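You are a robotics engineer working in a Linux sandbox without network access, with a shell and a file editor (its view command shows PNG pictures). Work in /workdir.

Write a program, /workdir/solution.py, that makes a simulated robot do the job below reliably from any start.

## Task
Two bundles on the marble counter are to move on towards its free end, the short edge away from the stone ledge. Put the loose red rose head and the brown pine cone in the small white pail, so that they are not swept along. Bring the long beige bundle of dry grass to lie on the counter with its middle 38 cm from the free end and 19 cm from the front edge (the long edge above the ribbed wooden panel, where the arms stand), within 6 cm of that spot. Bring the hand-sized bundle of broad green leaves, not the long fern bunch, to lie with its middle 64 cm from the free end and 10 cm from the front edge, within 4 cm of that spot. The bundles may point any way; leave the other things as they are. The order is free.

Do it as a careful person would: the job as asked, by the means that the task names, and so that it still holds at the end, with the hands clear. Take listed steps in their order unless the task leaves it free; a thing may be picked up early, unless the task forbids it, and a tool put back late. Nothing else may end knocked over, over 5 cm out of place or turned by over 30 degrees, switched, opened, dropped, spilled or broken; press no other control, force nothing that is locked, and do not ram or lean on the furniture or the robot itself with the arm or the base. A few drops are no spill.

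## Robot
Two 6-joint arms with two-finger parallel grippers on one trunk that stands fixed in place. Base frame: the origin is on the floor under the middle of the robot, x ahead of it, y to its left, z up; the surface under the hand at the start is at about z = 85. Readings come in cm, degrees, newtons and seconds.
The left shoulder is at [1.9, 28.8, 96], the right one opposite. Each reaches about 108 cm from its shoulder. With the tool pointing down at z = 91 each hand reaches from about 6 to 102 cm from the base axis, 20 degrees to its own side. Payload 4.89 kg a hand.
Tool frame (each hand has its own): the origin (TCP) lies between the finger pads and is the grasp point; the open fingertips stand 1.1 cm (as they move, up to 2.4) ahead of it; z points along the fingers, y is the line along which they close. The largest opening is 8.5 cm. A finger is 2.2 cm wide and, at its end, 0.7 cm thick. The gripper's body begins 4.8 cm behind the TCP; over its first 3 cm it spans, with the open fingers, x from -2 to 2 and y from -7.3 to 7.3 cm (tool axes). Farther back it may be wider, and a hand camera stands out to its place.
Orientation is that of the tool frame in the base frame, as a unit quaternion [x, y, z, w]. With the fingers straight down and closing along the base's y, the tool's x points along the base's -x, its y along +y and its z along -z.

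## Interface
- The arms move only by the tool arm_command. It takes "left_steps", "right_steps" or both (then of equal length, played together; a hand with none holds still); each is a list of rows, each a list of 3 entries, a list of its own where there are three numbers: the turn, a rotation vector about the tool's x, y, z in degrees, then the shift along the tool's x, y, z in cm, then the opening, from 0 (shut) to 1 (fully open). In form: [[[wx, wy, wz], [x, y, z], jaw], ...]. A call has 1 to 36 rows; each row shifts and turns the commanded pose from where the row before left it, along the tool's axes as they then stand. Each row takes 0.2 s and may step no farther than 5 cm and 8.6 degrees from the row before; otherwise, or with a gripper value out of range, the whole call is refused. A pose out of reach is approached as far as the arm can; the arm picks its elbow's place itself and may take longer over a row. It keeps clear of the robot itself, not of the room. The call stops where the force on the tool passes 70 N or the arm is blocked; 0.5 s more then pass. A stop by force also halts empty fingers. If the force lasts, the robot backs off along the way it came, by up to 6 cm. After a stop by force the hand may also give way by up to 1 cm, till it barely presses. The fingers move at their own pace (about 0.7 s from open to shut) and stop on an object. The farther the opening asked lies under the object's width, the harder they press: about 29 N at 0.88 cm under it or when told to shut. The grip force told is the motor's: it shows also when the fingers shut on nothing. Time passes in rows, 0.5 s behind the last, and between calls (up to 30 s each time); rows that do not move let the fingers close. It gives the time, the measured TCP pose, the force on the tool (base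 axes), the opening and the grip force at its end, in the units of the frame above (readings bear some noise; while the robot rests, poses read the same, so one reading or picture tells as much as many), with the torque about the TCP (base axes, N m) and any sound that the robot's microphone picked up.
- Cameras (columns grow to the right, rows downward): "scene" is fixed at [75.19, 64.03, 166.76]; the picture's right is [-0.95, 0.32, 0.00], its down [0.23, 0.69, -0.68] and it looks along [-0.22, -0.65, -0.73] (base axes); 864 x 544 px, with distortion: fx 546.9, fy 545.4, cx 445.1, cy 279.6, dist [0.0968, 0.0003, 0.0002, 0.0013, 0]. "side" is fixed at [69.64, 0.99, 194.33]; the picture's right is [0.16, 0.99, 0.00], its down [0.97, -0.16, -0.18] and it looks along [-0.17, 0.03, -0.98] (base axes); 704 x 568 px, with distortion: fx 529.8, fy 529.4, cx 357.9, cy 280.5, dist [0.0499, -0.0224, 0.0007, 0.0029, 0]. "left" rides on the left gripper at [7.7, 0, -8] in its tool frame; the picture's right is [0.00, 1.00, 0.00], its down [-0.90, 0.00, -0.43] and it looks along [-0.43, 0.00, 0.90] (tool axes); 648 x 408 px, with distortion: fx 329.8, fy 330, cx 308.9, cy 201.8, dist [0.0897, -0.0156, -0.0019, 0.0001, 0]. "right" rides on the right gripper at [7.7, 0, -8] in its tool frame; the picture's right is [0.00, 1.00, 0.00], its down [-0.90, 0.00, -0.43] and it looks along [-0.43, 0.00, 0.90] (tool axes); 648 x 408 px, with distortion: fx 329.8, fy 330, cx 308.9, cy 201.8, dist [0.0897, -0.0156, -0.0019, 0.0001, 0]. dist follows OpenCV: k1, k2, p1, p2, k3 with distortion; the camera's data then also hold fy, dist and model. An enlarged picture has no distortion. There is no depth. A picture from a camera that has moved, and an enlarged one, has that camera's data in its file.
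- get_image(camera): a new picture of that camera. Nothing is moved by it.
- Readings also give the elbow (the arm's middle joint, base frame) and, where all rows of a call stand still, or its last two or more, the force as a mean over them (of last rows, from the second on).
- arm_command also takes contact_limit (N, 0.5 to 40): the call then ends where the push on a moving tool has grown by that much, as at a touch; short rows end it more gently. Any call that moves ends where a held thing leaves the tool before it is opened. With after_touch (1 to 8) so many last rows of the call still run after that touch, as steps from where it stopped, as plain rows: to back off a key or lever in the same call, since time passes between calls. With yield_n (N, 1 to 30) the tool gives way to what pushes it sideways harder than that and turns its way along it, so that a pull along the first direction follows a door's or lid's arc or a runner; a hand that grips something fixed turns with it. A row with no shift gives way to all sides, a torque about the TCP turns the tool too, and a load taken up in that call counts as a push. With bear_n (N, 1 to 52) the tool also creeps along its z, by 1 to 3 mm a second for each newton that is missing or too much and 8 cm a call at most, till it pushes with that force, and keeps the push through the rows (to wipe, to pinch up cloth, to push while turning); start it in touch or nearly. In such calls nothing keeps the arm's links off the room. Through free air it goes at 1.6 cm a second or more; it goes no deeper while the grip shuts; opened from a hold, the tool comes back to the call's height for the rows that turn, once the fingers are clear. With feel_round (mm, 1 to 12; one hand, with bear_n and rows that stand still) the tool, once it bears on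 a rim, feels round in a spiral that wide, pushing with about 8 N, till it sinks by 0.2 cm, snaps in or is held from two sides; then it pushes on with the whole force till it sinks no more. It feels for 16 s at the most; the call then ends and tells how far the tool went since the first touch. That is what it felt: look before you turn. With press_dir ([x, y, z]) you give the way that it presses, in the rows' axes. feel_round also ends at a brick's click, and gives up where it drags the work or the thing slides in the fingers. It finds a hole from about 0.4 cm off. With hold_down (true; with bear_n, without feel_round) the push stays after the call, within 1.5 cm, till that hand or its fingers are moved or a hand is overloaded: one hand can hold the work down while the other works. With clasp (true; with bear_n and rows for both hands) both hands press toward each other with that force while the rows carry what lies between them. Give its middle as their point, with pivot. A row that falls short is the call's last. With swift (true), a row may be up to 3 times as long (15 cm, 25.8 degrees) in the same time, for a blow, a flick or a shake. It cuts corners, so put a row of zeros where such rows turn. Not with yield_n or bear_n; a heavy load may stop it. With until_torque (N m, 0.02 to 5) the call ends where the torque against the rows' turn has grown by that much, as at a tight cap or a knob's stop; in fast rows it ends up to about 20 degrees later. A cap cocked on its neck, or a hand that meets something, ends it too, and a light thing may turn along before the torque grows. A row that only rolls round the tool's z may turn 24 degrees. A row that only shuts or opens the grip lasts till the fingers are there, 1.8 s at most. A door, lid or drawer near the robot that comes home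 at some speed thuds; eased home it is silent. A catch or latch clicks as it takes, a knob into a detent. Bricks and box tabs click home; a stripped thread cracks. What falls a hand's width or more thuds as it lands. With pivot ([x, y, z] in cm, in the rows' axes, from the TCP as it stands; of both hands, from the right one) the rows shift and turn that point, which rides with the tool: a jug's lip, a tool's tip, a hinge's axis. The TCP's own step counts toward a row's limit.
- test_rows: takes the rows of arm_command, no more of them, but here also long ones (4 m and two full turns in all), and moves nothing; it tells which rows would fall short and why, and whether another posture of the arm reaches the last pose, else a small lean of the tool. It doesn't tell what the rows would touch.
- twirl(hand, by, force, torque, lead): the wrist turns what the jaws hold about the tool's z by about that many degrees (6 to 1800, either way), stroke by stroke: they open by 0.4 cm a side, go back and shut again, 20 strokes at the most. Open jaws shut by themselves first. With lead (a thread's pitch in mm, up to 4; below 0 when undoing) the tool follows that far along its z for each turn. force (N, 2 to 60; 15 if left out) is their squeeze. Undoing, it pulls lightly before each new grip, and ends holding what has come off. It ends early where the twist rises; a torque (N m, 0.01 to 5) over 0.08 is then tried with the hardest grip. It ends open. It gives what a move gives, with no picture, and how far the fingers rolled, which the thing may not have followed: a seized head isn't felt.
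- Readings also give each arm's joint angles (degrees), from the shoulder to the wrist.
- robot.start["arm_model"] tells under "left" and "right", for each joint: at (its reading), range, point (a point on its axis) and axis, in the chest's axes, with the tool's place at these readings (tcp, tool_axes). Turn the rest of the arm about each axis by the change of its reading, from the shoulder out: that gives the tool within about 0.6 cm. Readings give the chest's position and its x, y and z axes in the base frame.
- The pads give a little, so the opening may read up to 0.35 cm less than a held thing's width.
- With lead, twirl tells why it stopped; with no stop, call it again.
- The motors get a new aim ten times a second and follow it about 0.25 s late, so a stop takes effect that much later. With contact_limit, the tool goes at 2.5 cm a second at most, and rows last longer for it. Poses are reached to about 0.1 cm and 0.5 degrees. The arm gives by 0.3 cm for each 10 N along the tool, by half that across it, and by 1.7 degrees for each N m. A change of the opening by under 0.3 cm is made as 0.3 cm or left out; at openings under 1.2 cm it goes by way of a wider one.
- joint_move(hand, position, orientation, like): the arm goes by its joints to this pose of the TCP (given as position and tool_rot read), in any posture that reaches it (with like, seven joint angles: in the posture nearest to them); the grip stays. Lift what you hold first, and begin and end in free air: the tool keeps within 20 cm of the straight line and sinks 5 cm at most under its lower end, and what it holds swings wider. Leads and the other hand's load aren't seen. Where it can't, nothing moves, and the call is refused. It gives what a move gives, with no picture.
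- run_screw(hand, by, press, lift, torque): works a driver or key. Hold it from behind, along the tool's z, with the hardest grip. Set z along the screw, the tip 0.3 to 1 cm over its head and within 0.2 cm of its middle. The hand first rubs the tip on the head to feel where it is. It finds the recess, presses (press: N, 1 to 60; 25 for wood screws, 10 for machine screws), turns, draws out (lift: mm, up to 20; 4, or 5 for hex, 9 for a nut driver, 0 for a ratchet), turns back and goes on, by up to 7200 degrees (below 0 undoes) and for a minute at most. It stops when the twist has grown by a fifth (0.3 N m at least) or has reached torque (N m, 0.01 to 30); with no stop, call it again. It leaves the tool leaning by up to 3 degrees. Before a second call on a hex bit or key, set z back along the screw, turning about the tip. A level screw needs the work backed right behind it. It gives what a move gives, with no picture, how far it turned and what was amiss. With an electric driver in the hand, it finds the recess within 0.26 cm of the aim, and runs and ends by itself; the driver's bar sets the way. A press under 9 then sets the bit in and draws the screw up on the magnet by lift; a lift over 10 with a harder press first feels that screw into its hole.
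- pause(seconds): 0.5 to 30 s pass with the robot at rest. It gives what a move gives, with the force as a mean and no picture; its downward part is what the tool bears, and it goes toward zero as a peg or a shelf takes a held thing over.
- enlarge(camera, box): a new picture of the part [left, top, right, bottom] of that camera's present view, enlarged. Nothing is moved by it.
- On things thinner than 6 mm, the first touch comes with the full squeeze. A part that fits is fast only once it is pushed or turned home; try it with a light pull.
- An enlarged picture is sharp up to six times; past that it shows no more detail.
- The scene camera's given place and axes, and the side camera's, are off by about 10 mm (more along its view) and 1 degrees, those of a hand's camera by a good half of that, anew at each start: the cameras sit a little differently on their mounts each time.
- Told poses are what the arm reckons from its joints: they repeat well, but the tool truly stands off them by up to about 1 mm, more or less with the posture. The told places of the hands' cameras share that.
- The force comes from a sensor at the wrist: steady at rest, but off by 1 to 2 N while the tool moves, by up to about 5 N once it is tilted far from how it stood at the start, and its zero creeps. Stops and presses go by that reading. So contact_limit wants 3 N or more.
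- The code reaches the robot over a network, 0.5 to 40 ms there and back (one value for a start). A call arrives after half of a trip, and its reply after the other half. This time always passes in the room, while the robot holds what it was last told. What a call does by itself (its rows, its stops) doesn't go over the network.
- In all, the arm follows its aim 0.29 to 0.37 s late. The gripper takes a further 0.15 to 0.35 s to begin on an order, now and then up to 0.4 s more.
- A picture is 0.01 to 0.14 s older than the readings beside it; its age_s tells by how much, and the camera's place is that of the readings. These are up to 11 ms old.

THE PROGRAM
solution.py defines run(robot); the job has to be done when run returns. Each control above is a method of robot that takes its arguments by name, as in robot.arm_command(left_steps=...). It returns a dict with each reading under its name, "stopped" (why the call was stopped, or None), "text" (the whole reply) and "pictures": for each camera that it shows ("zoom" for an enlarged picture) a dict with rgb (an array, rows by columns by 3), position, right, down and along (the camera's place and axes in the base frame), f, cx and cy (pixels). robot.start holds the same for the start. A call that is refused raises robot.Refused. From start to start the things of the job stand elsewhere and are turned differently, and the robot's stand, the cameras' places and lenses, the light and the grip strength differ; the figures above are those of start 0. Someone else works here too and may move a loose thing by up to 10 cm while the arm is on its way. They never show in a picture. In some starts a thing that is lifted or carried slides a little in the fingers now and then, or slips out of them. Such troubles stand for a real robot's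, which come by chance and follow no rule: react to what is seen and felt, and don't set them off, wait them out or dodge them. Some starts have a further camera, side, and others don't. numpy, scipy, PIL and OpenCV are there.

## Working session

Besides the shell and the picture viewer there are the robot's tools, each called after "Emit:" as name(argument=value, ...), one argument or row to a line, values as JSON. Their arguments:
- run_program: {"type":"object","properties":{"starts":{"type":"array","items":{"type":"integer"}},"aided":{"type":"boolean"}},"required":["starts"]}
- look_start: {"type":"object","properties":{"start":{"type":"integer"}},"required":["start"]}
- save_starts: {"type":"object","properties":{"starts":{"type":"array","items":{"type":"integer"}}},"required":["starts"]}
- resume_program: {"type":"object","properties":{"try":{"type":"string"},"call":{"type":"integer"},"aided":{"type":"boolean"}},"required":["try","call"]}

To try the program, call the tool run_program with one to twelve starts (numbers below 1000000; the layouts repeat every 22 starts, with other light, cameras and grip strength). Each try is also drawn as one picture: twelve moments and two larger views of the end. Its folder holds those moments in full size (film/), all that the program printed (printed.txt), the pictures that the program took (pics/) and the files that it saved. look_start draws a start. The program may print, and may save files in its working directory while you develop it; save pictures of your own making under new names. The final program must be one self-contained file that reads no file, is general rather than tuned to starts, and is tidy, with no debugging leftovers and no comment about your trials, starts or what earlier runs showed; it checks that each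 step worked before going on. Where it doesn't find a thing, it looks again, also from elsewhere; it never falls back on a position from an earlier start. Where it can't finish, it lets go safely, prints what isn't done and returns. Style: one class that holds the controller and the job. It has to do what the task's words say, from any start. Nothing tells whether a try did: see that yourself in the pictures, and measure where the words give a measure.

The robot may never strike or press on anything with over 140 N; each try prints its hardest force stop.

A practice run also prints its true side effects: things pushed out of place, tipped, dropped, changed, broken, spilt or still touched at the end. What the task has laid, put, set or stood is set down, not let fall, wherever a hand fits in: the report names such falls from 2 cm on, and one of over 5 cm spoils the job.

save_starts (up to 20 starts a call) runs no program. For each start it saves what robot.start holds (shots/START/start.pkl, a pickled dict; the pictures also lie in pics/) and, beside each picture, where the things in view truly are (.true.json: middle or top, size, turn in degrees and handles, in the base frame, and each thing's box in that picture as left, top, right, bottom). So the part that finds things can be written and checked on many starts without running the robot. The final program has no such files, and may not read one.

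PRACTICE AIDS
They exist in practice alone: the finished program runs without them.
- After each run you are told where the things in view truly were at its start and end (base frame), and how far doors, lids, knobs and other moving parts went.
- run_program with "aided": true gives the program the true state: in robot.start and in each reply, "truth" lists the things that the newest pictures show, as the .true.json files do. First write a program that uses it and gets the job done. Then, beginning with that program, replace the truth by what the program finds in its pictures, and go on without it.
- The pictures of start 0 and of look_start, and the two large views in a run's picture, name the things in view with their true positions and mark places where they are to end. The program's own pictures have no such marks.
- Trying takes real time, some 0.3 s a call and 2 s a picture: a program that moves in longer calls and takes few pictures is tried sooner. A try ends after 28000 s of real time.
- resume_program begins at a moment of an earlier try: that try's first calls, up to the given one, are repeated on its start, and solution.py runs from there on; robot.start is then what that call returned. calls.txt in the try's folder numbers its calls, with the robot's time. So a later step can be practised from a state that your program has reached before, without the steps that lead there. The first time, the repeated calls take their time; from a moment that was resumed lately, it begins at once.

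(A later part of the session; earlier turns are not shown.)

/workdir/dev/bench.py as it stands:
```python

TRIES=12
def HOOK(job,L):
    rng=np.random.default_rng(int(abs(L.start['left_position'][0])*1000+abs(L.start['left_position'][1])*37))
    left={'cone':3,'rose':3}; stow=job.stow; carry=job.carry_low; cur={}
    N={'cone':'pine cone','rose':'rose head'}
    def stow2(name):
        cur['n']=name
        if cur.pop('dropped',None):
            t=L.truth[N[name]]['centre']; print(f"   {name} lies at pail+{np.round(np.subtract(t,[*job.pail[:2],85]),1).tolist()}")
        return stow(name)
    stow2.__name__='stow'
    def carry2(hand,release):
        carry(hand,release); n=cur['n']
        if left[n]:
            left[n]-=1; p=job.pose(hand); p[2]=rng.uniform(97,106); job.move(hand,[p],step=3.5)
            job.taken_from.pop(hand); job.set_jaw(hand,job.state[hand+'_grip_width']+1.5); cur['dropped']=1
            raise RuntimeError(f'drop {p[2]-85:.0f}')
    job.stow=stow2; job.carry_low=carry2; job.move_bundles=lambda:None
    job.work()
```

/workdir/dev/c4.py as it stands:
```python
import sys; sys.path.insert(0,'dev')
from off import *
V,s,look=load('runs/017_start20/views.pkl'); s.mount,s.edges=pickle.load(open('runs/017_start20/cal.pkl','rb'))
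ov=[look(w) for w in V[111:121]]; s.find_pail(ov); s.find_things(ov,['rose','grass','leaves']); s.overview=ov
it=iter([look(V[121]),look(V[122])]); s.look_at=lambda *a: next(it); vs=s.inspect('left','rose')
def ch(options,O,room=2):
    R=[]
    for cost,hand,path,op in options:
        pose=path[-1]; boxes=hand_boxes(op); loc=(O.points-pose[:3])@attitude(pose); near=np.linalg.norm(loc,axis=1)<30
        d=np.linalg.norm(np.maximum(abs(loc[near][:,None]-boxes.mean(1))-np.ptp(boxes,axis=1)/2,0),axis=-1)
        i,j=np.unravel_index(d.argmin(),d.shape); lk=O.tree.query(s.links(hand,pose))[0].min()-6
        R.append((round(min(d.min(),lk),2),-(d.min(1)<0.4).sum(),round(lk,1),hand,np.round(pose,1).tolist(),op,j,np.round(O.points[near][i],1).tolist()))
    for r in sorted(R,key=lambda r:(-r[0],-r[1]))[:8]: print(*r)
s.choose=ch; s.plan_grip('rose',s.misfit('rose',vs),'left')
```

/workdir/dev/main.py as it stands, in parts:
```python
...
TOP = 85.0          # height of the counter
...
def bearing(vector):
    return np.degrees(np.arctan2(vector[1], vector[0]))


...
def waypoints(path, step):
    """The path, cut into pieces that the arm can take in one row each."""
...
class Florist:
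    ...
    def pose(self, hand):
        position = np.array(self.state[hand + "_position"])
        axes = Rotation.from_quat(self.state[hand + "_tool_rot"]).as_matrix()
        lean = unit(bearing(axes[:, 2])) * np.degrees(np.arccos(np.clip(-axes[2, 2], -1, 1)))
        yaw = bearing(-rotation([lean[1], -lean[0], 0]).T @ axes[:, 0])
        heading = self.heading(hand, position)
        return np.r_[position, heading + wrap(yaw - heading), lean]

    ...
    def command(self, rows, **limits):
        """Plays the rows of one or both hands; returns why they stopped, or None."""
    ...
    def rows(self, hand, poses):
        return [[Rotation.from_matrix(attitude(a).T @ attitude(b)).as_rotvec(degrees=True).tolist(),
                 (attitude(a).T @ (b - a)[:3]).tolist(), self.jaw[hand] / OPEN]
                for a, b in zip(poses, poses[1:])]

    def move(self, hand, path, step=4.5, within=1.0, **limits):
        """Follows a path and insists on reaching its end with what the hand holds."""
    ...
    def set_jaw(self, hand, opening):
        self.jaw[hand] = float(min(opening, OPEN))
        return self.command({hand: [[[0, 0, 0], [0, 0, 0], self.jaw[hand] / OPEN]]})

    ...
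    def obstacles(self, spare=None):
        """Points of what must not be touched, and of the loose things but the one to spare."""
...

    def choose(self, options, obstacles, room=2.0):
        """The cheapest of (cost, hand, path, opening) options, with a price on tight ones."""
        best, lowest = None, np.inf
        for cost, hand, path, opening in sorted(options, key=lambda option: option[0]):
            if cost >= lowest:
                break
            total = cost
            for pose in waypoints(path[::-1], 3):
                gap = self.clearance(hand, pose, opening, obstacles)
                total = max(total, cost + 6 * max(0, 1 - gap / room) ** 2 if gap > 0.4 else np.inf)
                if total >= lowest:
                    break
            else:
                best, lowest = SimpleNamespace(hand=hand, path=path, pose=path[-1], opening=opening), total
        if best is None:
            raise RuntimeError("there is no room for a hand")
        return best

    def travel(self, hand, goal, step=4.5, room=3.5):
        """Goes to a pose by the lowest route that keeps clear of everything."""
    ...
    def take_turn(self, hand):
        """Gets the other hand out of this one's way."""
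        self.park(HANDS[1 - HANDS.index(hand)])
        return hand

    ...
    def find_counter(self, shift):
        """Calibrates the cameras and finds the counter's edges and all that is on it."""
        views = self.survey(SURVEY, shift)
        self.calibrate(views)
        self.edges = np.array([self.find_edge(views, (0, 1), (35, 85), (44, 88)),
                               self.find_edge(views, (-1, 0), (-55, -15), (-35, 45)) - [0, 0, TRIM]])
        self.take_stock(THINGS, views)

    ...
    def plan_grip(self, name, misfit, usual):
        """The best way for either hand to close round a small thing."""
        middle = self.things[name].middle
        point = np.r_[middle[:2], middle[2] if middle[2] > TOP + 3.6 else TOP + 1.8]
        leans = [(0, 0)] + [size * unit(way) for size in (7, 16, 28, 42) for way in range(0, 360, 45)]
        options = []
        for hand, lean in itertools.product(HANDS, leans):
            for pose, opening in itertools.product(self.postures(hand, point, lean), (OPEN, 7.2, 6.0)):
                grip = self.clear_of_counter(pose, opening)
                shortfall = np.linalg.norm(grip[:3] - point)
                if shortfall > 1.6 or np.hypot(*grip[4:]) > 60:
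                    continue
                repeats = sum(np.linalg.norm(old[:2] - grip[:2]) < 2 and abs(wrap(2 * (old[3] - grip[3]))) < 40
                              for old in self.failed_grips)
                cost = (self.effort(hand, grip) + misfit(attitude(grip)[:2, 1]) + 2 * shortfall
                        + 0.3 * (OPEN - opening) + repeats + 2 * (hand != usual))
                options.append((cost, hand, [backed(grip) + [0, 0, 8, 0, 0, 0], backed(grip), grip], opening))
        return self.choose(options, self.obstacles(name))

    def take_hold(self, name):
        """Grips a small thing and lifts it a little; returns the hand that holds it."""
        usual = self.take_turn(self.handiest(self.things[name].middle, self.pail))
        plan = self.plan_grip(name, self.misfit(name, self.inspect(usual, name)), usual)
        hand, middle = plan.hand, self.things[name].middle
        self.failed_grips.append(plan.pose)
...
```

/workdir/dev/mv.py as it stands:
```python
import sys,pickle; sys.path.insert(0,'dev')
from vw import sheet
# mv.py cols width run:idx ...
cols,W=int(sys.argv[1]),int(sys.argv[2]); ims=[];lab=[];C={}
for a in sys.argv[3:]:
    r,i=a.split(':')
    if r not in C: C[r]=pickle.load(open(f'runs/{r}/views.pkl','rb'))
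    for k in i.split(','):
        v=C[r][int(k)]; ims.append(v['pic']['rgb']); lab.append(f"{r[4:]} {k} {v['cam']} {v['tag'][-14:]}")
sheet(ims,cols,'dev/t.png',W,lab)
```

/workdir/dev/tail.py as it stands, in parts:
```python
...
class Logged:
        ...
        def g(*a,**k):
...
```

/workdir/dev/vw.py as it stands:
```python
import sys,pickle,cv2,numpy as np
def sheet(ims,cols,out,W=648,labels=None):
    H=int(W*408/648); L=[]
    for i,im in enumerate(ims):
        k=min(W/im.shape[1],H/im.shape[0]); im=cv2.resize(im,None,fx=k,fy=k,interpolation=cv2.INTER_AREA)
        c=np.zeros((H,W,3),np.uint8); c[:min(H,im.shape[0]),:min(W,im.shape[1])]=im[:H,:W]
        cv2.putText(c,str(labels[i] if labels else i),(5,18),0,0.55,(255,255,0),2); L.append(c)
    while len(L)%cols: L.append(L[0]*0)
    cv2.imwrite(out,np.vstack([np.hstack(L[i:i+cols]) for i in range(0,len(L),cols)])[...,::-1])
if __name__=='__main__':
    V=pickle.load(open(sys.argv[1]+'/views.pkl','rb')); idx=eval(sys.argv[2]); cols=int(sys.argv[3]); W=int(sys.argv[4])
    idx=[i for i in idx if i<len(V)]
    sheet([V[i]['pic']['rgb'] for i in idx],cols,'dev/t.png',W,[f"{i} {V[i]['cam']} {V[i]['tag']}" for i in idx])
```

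```bash
cd /workdir && python3 - <<'EOF'
p='dev/main.py'
s=open(p).read()
def rep(old,new,n=1):
    global s
    assert s.count(old)==n,(old,s.count(old))
    s=s.replace(old,new)
rep('''        return self.choose(options, self.obstacles(name))
''','''        try:
            return self.choose(options, self.obstacles(name))
        except RuntimeError:
            # Carved shapes err on the tall side, and the hand goes down by touch.
            self.bystanders = self.bystanders - [0, 0, 3]
            return self.choose(options, self.obstacles(name))
''')
open(p,'w').write(s)
EOF
sed -i 's/^s.choose=ch; s.plan_grip/s.bystanders=s.bystanders-[0,0,3]; s.choose=ch; s.plan_grip/' dev/c4.py; python3 dev/c4.py
```

```text
0.24 -5 2.3 left [88.4, 9.1, 87.8, -83.2, 4.9, -4.9] 6.0 7 [86.7, 4.1, 95.5]
0.24 -7 2.3 left [88.4, 9.1, 87.8, -83.2, 4.9, -4.9] 7.2 7 [86.7, 4.1, 95.5]
0.14 -5 2.6 left [88.4, 9.1, 87.7, -83.2, 0.9, -6.3] 7.2 0 [93.0, 11.0, 89.5]
0.14 -6 2.8 left [88.4, 9.0, 87.7, -83.2, 1.5, -4.1] 8.5 7 [87.7, 4.0, 95.5]
0.14 -7 2.8 left [88.4, 9.0, 87.7, -83.2, 1.5, -4.1] 7.2 7 [87.7, 4.0, 95.5]
0.13 -6 2.3 left [88.4, 9.1, 87.8, -83.2, 4.9, -4.9] 8.5 0 [93.0, 11.0, 89.5]
0.12 -5 2.6 left [88.4, 9.1, 87.7, -83.2, 1.2, -6.8] 7.2 2 [90.0, 12.0, 92.5]
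0.1 -7 1.3 left [88.2, 9.2, 88.2, -83.2, 11.3, -11.3] 6.0 4 [84.0, 11.0, 91.0]
```

```bash
cd /workdir && python3 - <<'EOF'
p='dev/main.py'
s=open(p).read()
def rep(old,new,n=1):
    global s
    assert s.count(old)==n,(old,s.count(old))
    s=s.replace(old,new)
rep('''            self.bystanders = self.bystanders - [0, 0, 3]
            return self.choose(options, self.obstacles(name))
''','''            self.bystanders = self.bystanders - [0, 0, 3]
            return self.choose(options, self.obstacles(name, give=0), least=0.1)
'''.replace(', give=0',''))
rep('def choose(self, options, obstacles, room=2.0):','def choose(self, options, obstacles, room=2.0, least=0.4):')
rep('if gap > 0.4 else np.inf','if gap > least else np.inf')
open(p,'w').write(s)
EOF
cat dev/main.py dev/tail.py dev/bench.py > solution.py; python3 -c "import ast;ast.parse(open('solution.py').read())"
```

```text
(no output)
```

Emit:
run_program(
  starts=[20,14,1,6,11],
  aided=true,
)

```text
start 20: the program ran to its end; ended at 588 s after 433 calls; force stops 0; side effects: none; picture: runs/018_start20/film.png
truly, at the start (base frame, cm): rose head middle [37.8, 3.4, 86.7], turned -153.0 degrees; dye pail middle [86.2, -3.0, 92.5], turned 179.0 degrees; pine cone middle [77.4, -28.1, 87.8], turned -11.0 degrees; dry grass bundle middle [62.0, -2.0, 87.7], turned 0.0 degrees; marble counter top [49.0, 5.0, 85.0], turned -90.0 degrees; bundle of washed leaves middle [45.4, -27.7, 86.7], turned 0.0 degrees
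truly, at the end (base frame, cm): rose head middle [84.9, 0.3, 87.1], turned -157.0 degrees; dye pail middle [86.4, -3.0, 92.5], turned 179.0 degrees; pine cone middle [87.9, -4.4, 86.8], turned -118.0 degrees; dry grass bundle middle [62.0, -2.0, 87.7], turned 0.0 degrees; marble counter top [49.0, 5.0, 85.0], turned -90.0 degrees; bundle of washed leaves middle [45.4, -27.7, 86.7], turned 0.0 degrees; fern bunch middle [52.0, -48.2, 89.4], turned -90.0 degrees; rose petal middle [36.6, -51.3, 85.1], turned 110.0 degrees; rose petal middle [62.2, 55.3, 85.2], turned -100.0 degrees
truly, parts that move: blue tape dispenser roll turns from 0 (shut) to 360 (open) degrees: -0 at the start, -0 to -0 on the way, -0 at the end; blue small tape dispenser roll turns from 0 (shut) to 360 (open) degrees: -0 at the start, -0 to -0 on the way, -0 at the end
stow cone: drop 17
   cone lies at pail+[-13.6, 8.9, 1.4]
stow cone: drop 20
   cone lies at pail+[-37.3, -11.8, 1.4]
stow cone: drop 12
   cone lies at pail+[-16.1, 0.2, 2.8]
stow rose: drop 16
   rose lies at pail+[-20.4, -15.7, 1.6]
stow rose: drop 14
   rose lies at pail+[-19.2, -9.2, 1.5]
stow rose: drop 20
   rose lies at pail+[-20.5, -27.8, 1.8]
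Not done: the bundle of grass is not at its place; the bundle of leaves is not at its place.

start 14: the program ran to its end; ended at 590 s after 433 calls; force stops 0; side effects: none; picture: runs/018_start14/film.png
truly, at the start (base frame, cm): rose head middle [45.6, 4.7, 86.7], turned -35.0 degrees; dye pail middle [82.5, -14.8, 92.5], turned -88.0 degrees; pine cone middle [86.5, 2.1, 87.8], turned 148.0 degrees; dry grass bundle middle [62.0, 3.0, 87.7], turned 0.0 degrees; marble counter top [49.0, 10.0, 85.0], turned -90.0 degrees; bundle of washed leaves middle [45.4, -22.7, 86.7], turned 0.0 degrees
truly, at the end (base frame, cm): rose head middle [83.9, -13.0, 87.2], turned -26.0 degrees; dye pail middle [82.5, -14.7, 92.5], turned -88.0 degrees; pine cone middle [82.2, -17.8, 88.2], turned -34.0 degrees; dry grass bundle middle [63.2, 2.8, 87.7], turned 0.0 degrees; marble counter top [49.0, 10.0, 85.0], turned -90.0 degrees; bundle of washed leaves middle [44.9, -22.4, 86.7], turned 1.0 degrees; fern bunch middle [52.3, -43.9, 89.4], turned -78.0 degrees; rose petal middle [36.6, -46.3, 85.1], turned 110.0 degrees; rose petal middle [62.2, 60.3, 85.2], turned -100.0 degrees
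truly, parts that move: blue tape dispenser roll turns from 0 (shut) to 360 (open) degrees: -0 at the start, -0 to -0 on the way, -0 at the end; blue small tape dispenser roll turns from 0 (shut) to 360 (open) degrees: -0 at the start, -0 to -0 on the way, -0 at the end
stow cone: drop 18
   cone lies at pail+[-20.2, 5.2, 3.0]
stow cone: drop 16
   cone lies at pail+[-31.2, -9.6, 1.5]
stow cone: drop 14
   cone lies at pail+[-7.8, 6.8, 1.4]
stow rose: drop 17
   rose lies at pail+[-10.4, -19.0, 1.8]
stow rose: drop 21
   rose lies at pail+[-10.2, -18.5, 1.8]
stow rose: drop 13
   rose lies at pail+[-7.0, -12.5, 1.8]
Not done: the bundle of grass is not at its place; the bundle of leaves is not at its place.

start 1: the program ran to its end; ended at 2105 s after 1346 calls; force stops 0; side effects: dye pail was pushed out of place; picture: runs/018_start1/film.png
truly, at the start (base frame, cm): rose head middle [37.0, -1.4, 86.7], turned 4.0 degrees; dye pail middle [93.5, -16.1, 92.5], turned 168.0 degrees; pine cone middle [85.8, 9.1, 87.8], turned 121.0 degrees; dry grass bundle middle [62.0, 3.0, 87.7], turned 0.0 degrees; marble counter top [49.0, 10.0, 85.0], turned -90.0 degrees; bundle of washed leaves middle [45.4, -22.7, 86.7], turned 0.0 degrees; fern bunch middle [52.0, -43.2, 89.4], turned -90.0 degrees
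truly, at the end (base frame, cm): rose head middle [101.4, -18.8, 86.6], turned -52.0 degrees; dye pail middle [98.4, -19.4, 92.5], turned 167.0 degrees; pine cone middle [92.0, -10.2, 86.4], turned 70.0 degrees; dry grass bundle middle [62.0, 3.0, 87.7], turned 0.0 degrees; marble counter top [49.0, 10.0, 85.0], turned -90.0 degrees; bundle of washed leaves middle [45.4, -22.7, 86.7], turned 0.0 degrees; fern bunch middle [51.7, -43.6, 89.4], turned -91.0 degrees; rose petal middle [36.6, -46.3, 85.1], turned 110.0 degrees; rose petal middle [62.2, 60.3, 85.2], turned -100.0 degrees
truly, parts that move: blue tape dispenser roll turns from 0 (shut) to 360 (open) degrees: -0 at the start, -0 to -0 on the way, -0 at the end; blue small tape dispenser roll turns from 0 (shut) to 360 (open) degrees: -0 at the start, -0 to -0 on the way, -0 at the end
stow cone: it has moved
stow cone: drop 14
   cone lies at pail+[-15.4, 0.3, 2.8]
stow cone: drop 14
   cone lies at pail+[-7.6, 4.2, 1.4]
stow cone: there is no room for a hand
stow cone: the fingers closed on nothing
stow cone: it slipped in the fingers
stow cone: the fingers closed on nothing
stow cone: there is no room for a hand
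stow cone: there is no room for a hand
stow cone: there is no room for a hand
stow cone: it slipped in the fingers
stow cone: there is no room for a hand
stow rose: drop 14
   rose lies at pail+[-8.4, 17.7, 1.7]
stow rose: drop 15
   rose lies at pail+[-26.7, -11.6, 1.2]
stow rose: drop 14
   rose lies at pail+[-26.9, -11.0, 1.2]
stow cone: there is no room for a hand
stow cone: there is no room for a hand
stow cone: it has moved
stow cone: there is no room for a hand
stow cone: there is no room for a hand
stow cone: there is no room for a hand
stow cone: there is no room for a hand
stow cone: there is no room for a hand
stow cone: there is no room for a hand
stow cone: there is no room for a hand
stow cone: there is no room for a hand
stow cone: there is no room for a hand
Not done: the cone is not in the pail; the bundle of grass is not at its place; the bundle of leaves is not at its place.

start 6: the program ran to its end; ended at 667 s after 486 calls; force stops 0; side effects: none; picture: runs/018_start6/film.png
truly, at the start (base frame, cm): rose head middle [37.3, 17.7, 86.7], turned -174.0 degrees; dye pail middle [92.6, -9.3, 92.5], turned -111.0 degrees; pine cone middle [73.4, 16.3, 87.8], turned 65.0 degrees; dry grass bundle middle [62.0, 8.0, 87.7], turned 0.0 degrees; marble counter top [49.0, 15.0, 85.0], turned -90.0 degrees; bundle of washed leaves middle [45.4, -17.7, 86.7], turned 0.0 degrees; fern bunch middle [52.0, -38.2, 89.4], turned -90.0 degrees; posy in blue paper middle [94.4, -45.3, 95.8], turned -90.0 degrees; rose petal middle [36.6, -41.3, 85.1], turned 110.0 degrees
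truly, at the end (base frame, cm): rose head middle [91.8, -6.2, 86.9], turned -91.0 degrees; dye pail middle [92.7, -9.4, 92.5], turned -112.0 degrees; pine cone middle [95.2, -9.4, 86.8], turned -155.0 degrees; dry grass bundle middle [61.7, 7.0, 87.7], turned 0.0 degrees; marble counter top [49.0, 15.0, 85.0], turned -90.0 degrees; bundle of washed leaves middle [45.4, -17.7, 86.7], turned 0.0 degrees; fern bunch middle [52.0, -38.2, 89.4], turned -90.0 degrees; rose petal middle [36.6, -41.3, 85.1], turned 110.0 degrees
truly, parts that move: blue tape dispenser roll turns from 0 (shut) to 360 (open) degrees: -0 at the start, -0 to -0 on the way, -0 at the end; blue small tape dispenser roll turns from 0 (shut) to 360 (open) degrees: -0 at the start, -0 to -0 on the way, -0 at the end
stow cone: drop 20
   cone lies at pail+[-27.2, 6.0, 2.4]
stow cone: drop 19
   cone lies at pail+[-10.8, -1.4, 1.4]
stow cone: drop 21
   cone lies at pail+[-9.7, 3.8, 1.4]
stow rose: drop 12
   rose lies at pail+[-15.4, -11.0, 1.2]
stow rose: drop 17
   rose lies at pail+[-13.4, -20.3, 1.5]
stow rose: drop 19
   rose lies at pail+[-2.5, -22.0, 1.2]
Not done: the bundle of grass is not at its place; the bundle of leaves is not at its place.

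start 11: the program ran to its end; ended at 2324 s after 1425 calls; force stops 0; side effects: fern bunch was pushed out of place; dry grass was dropped, not set down; dry grass bundle was let fall 12 cm into its place; picture: runs/018_start11/film.png
truly, at the start (base frame, cm): rose head middle [54.6, -15.2, 86.7], turned 158.0 degrees; dye pail middle [87.7, -25.7, 92.5], turned 90.0 degrees; pine cone middle [82.1, -7.5, 87.8], turned 144.0 degrees; dry grass bundle middle [67.0, -2.0, 87.7], turned 0.0 degrees; marble counter top [54.0, 5.0, 85.0], turned -90.0 degrees; bundle of washed leaves middle [50.4, -27.7, 86.7], turned 0.0 degrees; fern bunch middle [57.0, -48.2, 89.4], turned -90.0 degrees
truly, at the end (base frame, cm): rose head middle [81.2, -33.7, 86.8], turned 136.0 degrees; dye pail middle [88.2, -25.6, 92.5], turned 90.0 degrees; pine cone middle [83.5, -31.4, 86.4], turned -137.0 degrees; dry grass bundle middle [72.2, -13.5, 87.7], turned 13.0 degrees; marble counter top [54.0, 5.0, 85.0], turned -90.0 degrees; bundle of washed leaves middle [50.4, -27.7, 86.7], turned 0.0 degrees; rose petal middle [41.6, -51.3, 85.1], turned 110.0 degrees; fern bunch middle [59.7, -54.3, 89.4], turned -124.0 degrees
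truly, parts that move: blue tape dispenser roll turns from 0 (shut) to 360 (open) degrees: -0 at the start, -0 to -0 on the way, -0 at the end; blue small tape dispenser roll turns from 0 (shut) to 360 (open) degrees: -0 at the start, -0 to -0 on the way, -0 at the end
stow cone: drop 13
   cone lies at pail+[-21.1, 10.0, 3.2]
stow cone: it slipped in the fingers
stow cone: drop 14
   cone lies at pail+[-10.4, -0.5, 1.4]
stow cone: it slipped in the fingers
stow cone: the fingers closed on nothing
stow cone: there is no room for a hand
stow cone: there is no room for a hand
stow cone: there is no room for a hand
stow cone: there is no room for a hand
stow cone: there is no room for a hand
stow cone: there is no room for a hand
stow cone: there is no room for a hand
stow rose: drop 14
   rose lies at pail+[-10.1, -6.1, 1.8]
stow rose: drop 19
   rose lies at pail+[-10.2, -6.1, 1.8]
stow rose: drop 14
   rose lies at pail+[-10.5, -5.9, 1.8]
stow rose: it slipped in the fingers
stow rose: the left hand stopped short: stopped in row 14 (left hand): the force on the tool changed by as much as was asked; the commanded pose now lies on the row's line, as far along as the tool got
stow rose: there is no room for a hand
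stow rose: there is no room for a hand
stow rose: there is no room for a hand
stow rose: there is no room for a hand
stow rose: there is no room for a hand
stow rose: there is no room for a hand
stow cone: there is no room for a hand
stow cone: there is no room for a hand
stow cone: there is no room for a hand
stow cone: there is no room for a hand
stow cone: there is no room for a hand
stow cone: there is no room for a hand
stow cone: there is no room for a hand
stow cone: there is no room for a hand
stow cone: there is no room for a hand
stow cone: there is no room for a hand
stow cone: there is no room for a hand
stow cone: there is no room for a hand
stow rose: there is no room for a hand
stow rose: there is no room for a hand
stow rose: there is no room for a hand
stow rose: there is no room for a hand
stow rose: there is no room for a hand
stow rose: there is no room for a hand
stow rose: there is no room for a hand
stow rose: there is no room for a hand
stow rose: there is no room for a hand
stow rose: there is no room for a hand
stow rose: there is no room for a hand
stow rose: there is no room for a hand
Not done: the cone is not in the pail; the rose is not in the pail; the bundle of grass is not at its place; the bundle of leaves is not at its place.
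```

```bash
cd /workdir && cat > dev/sm.py <<'EOF'
import sys,re
# sm.py run from to: one line per event of the picks
L=open(f'runs/{sys.argv[1]}/log.txt').read().split('\n'); out=[]; mode=None; last=None
for k,l in enumerate(L):
    if l.startswith('inspect ') and '->' not in l and 'RAISED' not in l:
        name=l.split()[-1]; vs=[x.split()[2] for x in L[k:k+14] if ' view ' in x][:2]; out.append(f'-- {name} views {vs}')
    elif l.startswith('inspect ->'): out[-1]+=' '+str(eval(l[11:]).get(name)); mode='grip'
    elif l.startswith('choose ->') and mode: out.append('   '+l[10:90]); 
    elif l.startswith('find_pail True'):
        p=eval(l[15:])
        if last is None or abs(p[0]-last[0])+abs(p[1]-last[1])>0.9: out.append(f'   PAIL {p}'); last=p
    elif l.startswith('put_in_pail ') and 'RAISED' not in l: out.append('   held '+' '.join(L[k-1].split()[:1]+L[k-1].split()[10:13])); mode=None
    elif l.startswith('shows'): out[-1]+=' s'+l[9:13]+'v'+L[k-1].split()[2]
    elif re.match('(take_hold|put_in_pail|push_leaves|slide_grass|recover) RAISED',l): out.append('   !! '+l[:70]); mode=None
print('\n'.join(out[int(sys.argv[2]):int(sys.argv[3])]))
EOF
python3 dev/sm.py 018_start1 0 52; echo; python3 dev/sm.py 018_start11 0 32
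```

```text
   PAIL [93.8, -16.2, 100.0]
-- cone views ['10', '11'] ([86.0, 9.1, 86.4], 165, 32)
   right [85.6, 9.0, 88.3, -75.6, 16.1, 4.1] 8.5 gap 1.8 cpu 0.5 s0.0v12
   !! take_hold RAISED it has moved
-- cone views ['24', '25'] ([78.1, 7.6, 86.8], 135, 31)
   right [78.1, 7.6, 87.6, -54.3, 0.0, 0.0] 8.5 gap 1.9 cpu 0.0 s0.95v26 s0.93v27
   held #62 ask1.93 w4.13 g39.0
   !! put_in_pail RAISED drop 14
-- cone views ['39', '40'] ([78.6, -16.0, 86.5], 150, 34)
   right [78.7, -15.9, 87.9, -40.3, -4.9, -4.9] 8.5 gap 1.3 cpu 0.6 s0.96v41 s0.99v42
   held #106 ask1.80 w4.0 g39.2
   !! put_in_pail RAISED drop 14
-- cone views ['54', '55'] ([86.4, -12.4, 86.4], 82, 30)
   left [85.4, -12.4, 87.9, -6.2, 42.0, 0.0] 8.5 gap 1.2 cpu 3.0 s0.99v56 s1.0v57
   held #148 ask3.77 w5.91 g40.4
   !! put_in_pail RAISED there is no room for a hand
-- cone views ['69', '70'] ([86.3, -12.8, 86.4], 82, 30)
   left [85.3, -12.8, 87.9, -6.4, 42.0, 0.0] 8.5 gap 1.3 cpu 2.9 s0.99v71 s1.0v72
   !! take_hold RAISED the fingers closed on nothing
   PAIL [96.0, -16.4, 100.0]
-- cone views ['84', '85'] ([89.9, -12.4, 86.4], 48, 28)
   left [89.3, -12.0, 88.1, -15.2, 25.6, -15.3] 8.5 gap 0.3 cpu 2.1 s0.99v86 s1.0v87
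   !! take_hold RAISED it slipped in the fingers
-- cone views ['99', '100'] ([90.4, -11.6, 86.4], -136, 35)
   left [89.8, -11.1, 88.2, -54.7, 23.6, -17.9] 8.5 gap 0.5 cpu 3.0 s0.98v101 s1.0v102
   !! take_hold RAISED the fingers closed on nothing
   PAIL [97.3, -17.7, 100.0]
-- cone views ['114', '115'] ([92.9, -12.8, 86.4], -151, 28)
   left [92.1, -12.4, 88.0, -34.7, 34.5, -15.9] 8.5 gap 0.6 cpu 2.6 s0.90v116 s1.0v117
   held #311 ask2.77 w4.21 g39.9
   !! put_in_pail RAISED there is no room for a hand
   PAIL [98.5, -19.4, 100.0]
-- cone views ['129', '130'] ([93.9, -11.7, 86.6], 171, 34)
   left [93.0, -11.3, 88.0, -33.9, 34.7, -15.4] 8.5 gap 1.0 cpu 2.4 s0.70v131 s0.78v132
   held #354 ask1.72 w3.92 g35.1
   !! put_in_pail RAISED there is no room for a hand
-- cone views ['144', '145'] ([94.3, -11.3, 86.5], 161, 33)
   left [93.4, -10.9, 88.0, -33.7, 36.6, -16.1] 8.5 gap 0.7 cpu 1.8 s0.77v146 s0.94v147
   held #398 ask1.69 w3.89 g38.1
   !! put_in_pail RAISED there is no room for a hand
-- cone views ['159', '160'] ([94.5, -11.0, 86.7], 158, 33)
   left [93.5, -10.7, 88.0, -23.4, 40.4, -10.5] 8.5 gap 0.6 cpu 1.9 s0.78v161 s0.96v162
   !! take_hold RAISED it slipped in the fingers
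-- cone views ['174', '175'] ([93.1, -10.5, 86.4], 163, 34)
   left [92.3, -10.2, 87.9, -23.5, 32.7, -11.2] 8.5 gap 1.6 cpu 1.3 s0.75v176 s1.0v177
   held #489 ask1.39 w3.59 g37.9
   !! put_in_pail RAISED there is no room for a hand
-- rose views ['189', '190'] ([37.6, -1.4, 86.7], 127, 12)
   right [37.6, -1.4, 87.6, -83.0, 0.0, 0.0] 8.5 gap 9.8 cpu 0.0 s0.98v191 s1.0v192
   held #559 ask3.70 w3.59 g2.2
   !! put_in_pail RAISED drop 14
-- rose views ['204', '205'] ([90.4, -1.7, 86.9], 156, 13)

   PAIL [87.5, -25.8, 100.0]
-- cone views ['10', '11'] ([81.9, -7.5, 86.4], 120, 32)
   right [81.8, -7.4, 87.7, -44.8, 4.9, -4.9] 8.5 gap 1.8 cpu 0.1 s0.96v12 s1.0v13
   held #33 ask1.84 w4.04 g31.2
   !! put_in_pail RAISED drop 13
-- cone views ['25', '26'] ([66.2, -15.3, 88.4], 95, 32)
   right [66.2, -15.0, 87.8, -87.8, -0.0, -16.0] 8.5 gap 1.7 cpu 0.2 s0.86v27 s1.0v28
   !! take_hold RAISED it slipped in the fingers
-- cone views ['40', '41'] ([66.2, -13.3, 87.5], 99, 33)
   right [66.2, -13.2, 87.7, -86.1, -0.0, -7.0] 8.5 gap 1.3 cpu 0.8 s0.89v42 s0.91v43
   held #115 ask3.04 w5.0 g28.3
   !! put_in_pail RAISED drop 14
-- cone views ['55', '56'] ([76.9, -25.9, 86.6], 84, 36)
   left [76.4, -25.5, 88.2, -5.9, 21.1, -12.1] 8.5 gap 0.8 cpu 4.0 s0.96v57 s0.96v58
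   !! take_hold RAISED it slipped in the fingers
-- cone views ['70', '71'] ([77.9, -27.0, 86.7], 90, 36)
   left [77.3, -26.6, 88.2, -16.1, 22.6, -16.5] 8.5 gap 0.8 cpu 3.3 s0.97v72 s0.83v73
   !! take_hold RAISED the fingers closed on nothing
-- cone views ['85', '86'] ([80.6, -28.8, 86.4], 121, 37)
   !! take_hold RAISED there is no room for a hand
   PAIL [88.0, -25.3, 100.0]
-- cone views ['98', '99'] ([80.9, -28.8, 86.4], 121, 37)
   !! take_hold RAISED there is no room for a hand
-- cone views ['111', '112'] ([80.7, -28.8, 86.4], 118, 37)
   !! take_hold RAISED there is no room for a hand
-- cone views ['124', '125'] ([80.7, -28.8, 86.4], 113, 36)
   !! take_hold RAISED there is no room for a hand
-- cone views ['137', '138'] ([80.8, -28.8, 86.4], 117, 37)
   !! take_hold RAISED there is no room for a hand
-- cone views ['150', '151'] ([80.8, -28.8, 86.4], 119, 38)
   !! take_hold RAISED there is no room for a hand
-- cone views ['163', '164'] ([80.8, -28.8, 86.4], 118, 37)
```

```bash
cd /workdir && python3 dev/mv.py 4 390 018_start1:54,57,72,87 018_start11:25,28,43,58,73,85; grep -A22 "view 57 " runs/018_start1/log.txt | cut -c1-125 | sed -n 2,24p;  echo; grep -A14 "view 28 " runs/018_start11/log.txt | cut -c1-125 | sed -n 3,14p; echo;  grep -A11 "view 58 " runs/018_start11/log.txt | cut -c1-125| sed -n 3,14p
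```

```text
shows -> 1.0
  #143 t219 l n1 [85.5, -12.3, 87.9, -6.1, 41.9, -0.1] ask4.60 w5.97 g41.0 F[0.4, 0.4, 3.0] J6 18.4 
  #144 t220 l n1 [85.5, -12.3, 87.9, -6.1, 41.9, -0.1] ask3.77 w5.97 g40.9 F[0.5, 0.4, 3.3] J6 18.4 
  #145 t220 l n1 [85.5, -12.3, 87.9, -6.1, 41.9, -0.1] ask3.77 w5.97 g40.7 F[0.5, 0.4, 3.6] J6 18.4 
  #146 t221 l n1 [85.5, -12.3, 87.9, -6.1, 41.9, -0.1] ask3.77 w5.97 g40.4 F[0.7, 0.2, 3.8] J6 18.4 
  #147 t222 l n1 [85.5, -12.3, 87.9, -6.1, 41.9, -0.1] ask3.77 w5.97 g41.2 F[0.5, 0.3, 3.9] J6 18.4 
  #148 t224 l n6 [80.7, -12.5, 93.1, -6.1, 42.0, 0.2] ask3.77 w5.91 g40.4 F[1.1, 0.1, 0.8] J6 19.8 
put_in_pail left
choose RAISED there is no room for a hand
put_in_pail RAISED there is no room for a hand
recover
  #149 t225 l n1 [80.7, -12.4, 93.1, -6.1, 41.8, -0.0] ask3.77 w5.91 g41.1 F[0.8, -0.2, 0.5] J6 20.0 
  #150 t229 l n14 [85.4, -12.4, 88.0, -6.1, 42.4, -0.3] ask3.77 w5.91 g40.9 F[0.4, 0.7, 4.2] J6 18.3 
  #151 t230 l n1 [85.4, -12.3, 87.8, -6.3, 42.5, -0.2] ask6.71 w6.75 g0.1 F[1.3, 0.2, 1.1] J6 18.2 
  #152 t231 l n4 [80.7, -12.3, 93.0, -6.3, 42.5, -0.2] ask6.71 w6.75 g0.1 F[1.1, 0.1, 0.5] J6 19.7 
  #153 t235 l n17 [39.9, 44.7, 120.2, 0.2, 0.2, -0.1] ask6.71 w6.75 g0.0 F[-0.1, -0.5, 0.5] J6 -27.7 
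  #154 t237 l n1 [39.9, 44.7, 120.2, 0.2, -0.1, -0.0] ask8.50 w8.53 g0.1 F[0.4, 0.3, 0.1] J6 -27.5 
in_pail cone
choose -> right [89.3, -17.8, 111.2, -142.0, 13.9, 1.9] 8.5 gap 7.4 cpu 0.0
  #155 t241 r n20 [89.3, -17.8, 111.1, -142.1, 13.7, 1.9] ask8.50 w8.53 g0.0 F[0.2, 0.9, -0.3] J6 149.4 
  #156 view 58 right
find_pail True [94.0, -15.9, 100.0]

  #69 t92 r n1 [66.2, -15.0, 88.0, -87.6, 0.5, -15.8] ask4.60 w5.16 g27.0 F[-0.8, 0.1, 6.3] J6 106.3 
  #70 t93 r n1 [66.2, -15.0, 88.0, -87.7, 0.7, -15.7] ask2.96 w5.16 g26.5 F[0.1, 0.3, 4.5] J6 106.3 
  #71 t94 r n1 [66.2, -15.0, 88.1, -87.7, 0.7, -15.7] ask2.96 w5.16 g26.9 F[-2.0, -0.2, 6.3] J6 106.3 
  #72 t94 r n1 [66.2, -15.0, 88.1, -87.7, 0.7, -15.7] ask2.96 w5.16 g26.8 F[-1.9, -0.3, 6.5] J6 106.3 
  #73 t95 r n1 [66.2, -15.0, 88.1, -87.7, 0.7, -15.7] ask2.96 w5.16 g26.6 F[-1.9, -0.4, 6.5] J6 106.2 
  #74 t97 r n6 [66.2, -13.1, 94.2, -87.5, -0.7, -16.0] ask2.96 w4.0 g0.1 F[0.8, 0.4, 0.1] J6 107.8 stopped in row 6 (right ha
  #75 t99 r n1 [66.2, -13.1, 94.2, -87.5, -0.7, -16.0] ask2.96 w3.0 g0.1 F[0.8, 0.6, 0.2] J6 107.8 
  #76 t100 r n1 [66.2, -13.1, 94.2, -87.5, -0.7, -16.0] ask2.96 w3.0 g0.0 F[0.7, 0.5, 0.1] J6 107.8 
  #77 t100 r n1 [66.2, -13.1, 94.2, -87.5, -0.7, -16.0] ask2.96 w3.0 g0.0 F[0.6, 0.6, 0.3] J6 107.8 
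take_hold RAISED it slipped in the fingers
recover
  #78 t102 r n1 [66.2, -13.1, 94.2, -87.5, -0.7, -16.0] ask3.80 w3.8 g0.0 F[0.7, 0.6, 0.0] J6 107.8 

  #152 t219 l n1 [76.2, -25.7, 88.5, -6.3, 21.1, -13.1] ask4.60 w4.6 g0.3 F[-0.1, -0.7, 1.6] J6 29.8 stopped in row 1 (left h
  #153 t220 l n1 [76.2, -25.7, 88.7, -6.3, 21.2, -13.2] ask4.20 w4.2 g4.4 F[-1.5, 0.5, 3.2] J6 29.8 
  #154 t222 l n1 [76.2, -25.6, 89.4, -6.3, 21.6, -13.6] ask2.00 w2.68 g26.0 F[-4.8, 3.8, 14.0] J6 29.7 
  #155 t224 l n1 [76.2, -25.6, 89.5, -6.5, 21.7, -13.3] ask2.00 w2.56 g28.9 F[-5.1, 4.2, 15.0] J6 29.7 
  #156 t225 l n1 [76.2, -25.6, 89.5, -6.4, 21.9, -13.6] ask2.00 w2.52 g17.9 F[-2.8, 1.6, 13.8] J6 29.8 
  #157 t226 l n1 [76.2, -25.6, 89.5, -6.4, 21.9, -13.6] ask2.00 w2.52 g17.7 F[-2.4, 0.9, 13.6] J6 29.8 
  #158 t227 l n5 [75.0, -24.9, 91.3, -6.1, 20.7, -12.0] ask2.00 w1.88 g0.0 F[0.1, -0.6, 0.2] J6 30.2 stopped in row 3 (left h
  #159 t228 l n1 [75.0, -24.9, 91.3, -6.0, 20.7, -11.8] ask2.00 w2.0 g0.0 F[0.3, -0.2, -0.2] J6 30.2 
  #160 t229 l n1 [75.0, -24.9, 91.3, -6.0, 20.7, -11.8] ask2.00 w2.0 g0.1 F[0.3, -0.2, -0.1] J6 30.2 
  #161 t230 l n1 [75.0, -24.9, 91.3, -6.0, 20.7, -11.8] ask2.00 w2.0 g0.0 F[0.0, -0.4, -0.1] J6 30.2 
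```

View /workdir/dev/t.png

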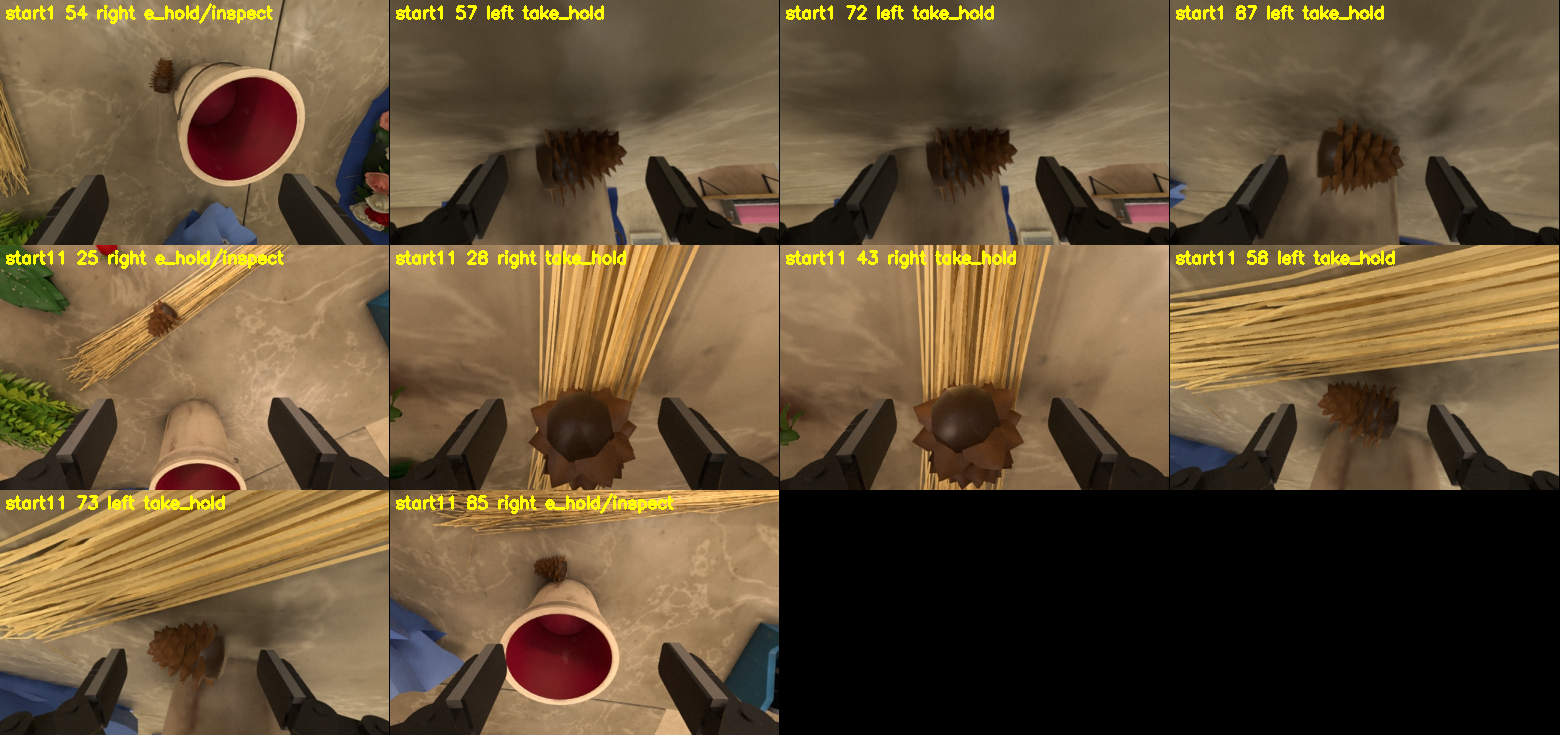

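```bash
cd /workdir && python3 dev/sm.py 018_start14 4 9; python3 dev/sm.py 018_start6 4 9; cat > dev/probe.py <<'EOF'

def HOOK(job,L):
    job.find_counter(0); g=job.things['grass']; pl=(g.outline-g.middle[:2])@g.axis; ax=g.axis*np.sign(g.axis[1]); pl=(g.outline-g.middle[:2])@ax
    def touch(hand,p,tag):
        yaw=bearing(ax)-90
        job.travel(hand,np.r_[p,TOP+9,yaw+90 if hand=='right' else yaw-90,0,0]); q=job.pose(hand); e=q.copy(); e[2]=TOP+2.0
        job.command({hand:job.rows(hand,waypoints([q,e],0.25))},contact_limit=3)
        print(tag,round(job.pose(hand)[2]-2.4-TOP,1),end=' | '); job.move(hand,[q])
    for place in (-30,-20,-10,0,12,25):
        hand=job.take_turn('right' if place<0 else 'left'); job.set_jaw(hand,0.5)
        p=g.outline[abs(pl-place)<2].mean(0)
        for off in (0,2.2): touch(hand,p+[off,0],f'{place},{off}:')
        print()
    hand=job.take_turn('right'); job.set_jaw(hand,0.5); touch(hand,job.things['leaves'].middle[:2],'leaves')
EOF
cat dev/main.py dev/tail.py dev/probe.py > solution.py
```

```text
   !! put_in_pail RAISED drop 18
-- cone views ['25', '26'] ([62.7, -9.6, 87.9], -177, 33)
   right [62.7, -9.6, 87.6, 67.9, 0.0, 0.0] 8.5 gap 0.4 cpu 5.9 s0.94v27 s0.98v28
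   held #74 ask4.04 w6.24 g31.5
   !! put_in_pail RAISED drop 16
   !! put_in_pail RAISED drop 20
-- cone views ['25', '26'] ([65.1, -3.0, 87.2], 168, 32)
   right [65.7, -3.0, 87.9, 2.5, -28.0, 0.0] 8.5 gap 0.9 cpu 2.3 s0.75v27 s0.68v28
   held #78 ask1.23 w3.41 g23.1
   !! put_in_pail RAISED drop 19
```

Emit:
run_program(
  starts=[0],
  aided=true,
)

```text
start 0: the program ran to its end; ended at 136 s after 66 calls; force stops 0; side effects: none; picture: runs/019_start0/film.png
truly, at the start (base frame, cm): rose head middle [39.9, -5.7, 86.7], turned 116.0 degrees; dye pail middle [81.3, -0.6, 92.5], turned 65.0 degrees; pine cone middle [74.0, -16.8, 87.8], turned 121.0 degrees; dry grass bundle middle [62.0, 3.0, 87.7], turned 0.0 degrees; marble counter top [49.0, 10.0, 85.0], turned -90.0 degrees; bundle of washed leaves middle [45.4, -22.7, 86.7], turned 0.0 degrees
truly, at the end (base frame, cm): rose head middle [39.9, -5.7, 86.7], turned 116.0 degrees; dye pail middle [81.3, -0.6, 92.5], turned 65.0 degrees; pine cone middle [74.0, -16.8, 87.8], turned 121.0 degrees; dry grass bundle middle [61.9, 3.0, 87.7], turned 0.0 degrees; marble counter top [49.0, 10.0, 85.0], turned -90.0 degrees; bundle of washed leaves middle [45.4, -22.7, 86.7], turned 0.0 degrees; fern bunch middle [52.0, -43.2, 89.4], turned -90.0 degrees; rose petal middle [36.5, -46.3, 85.1], turned 110.0 degrees; rose petal middle [62.2, 60.2, 85.2], turned -100.0 degrees
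truly, parts that move: blue tape dispenser roll turns from 0 (shut) to 360 (open) degrees: -0 at the start, -0 to -0 on the way, -0 at the end; blue small tape dispenser roll turns from 0 (shut) to 360 (open) degrees: -0 at the start, -0 to -0 on the way, -0 at the end
-30,0: 1.3 | -30,2.2: 1.3 | 
-20,0: 1.7 | -20,2.2: 1.6 | 
-10,0: 2.0 | -10,2.2: 1.8 | 
0,0: 2.3 | 0,2.2: 2.2 | 
12,0: 3.4 | 12,2.2: 3.4 | 
25,0: 5.0 | 25,2.2: 4.0 | 
leaves 3.4 |
```

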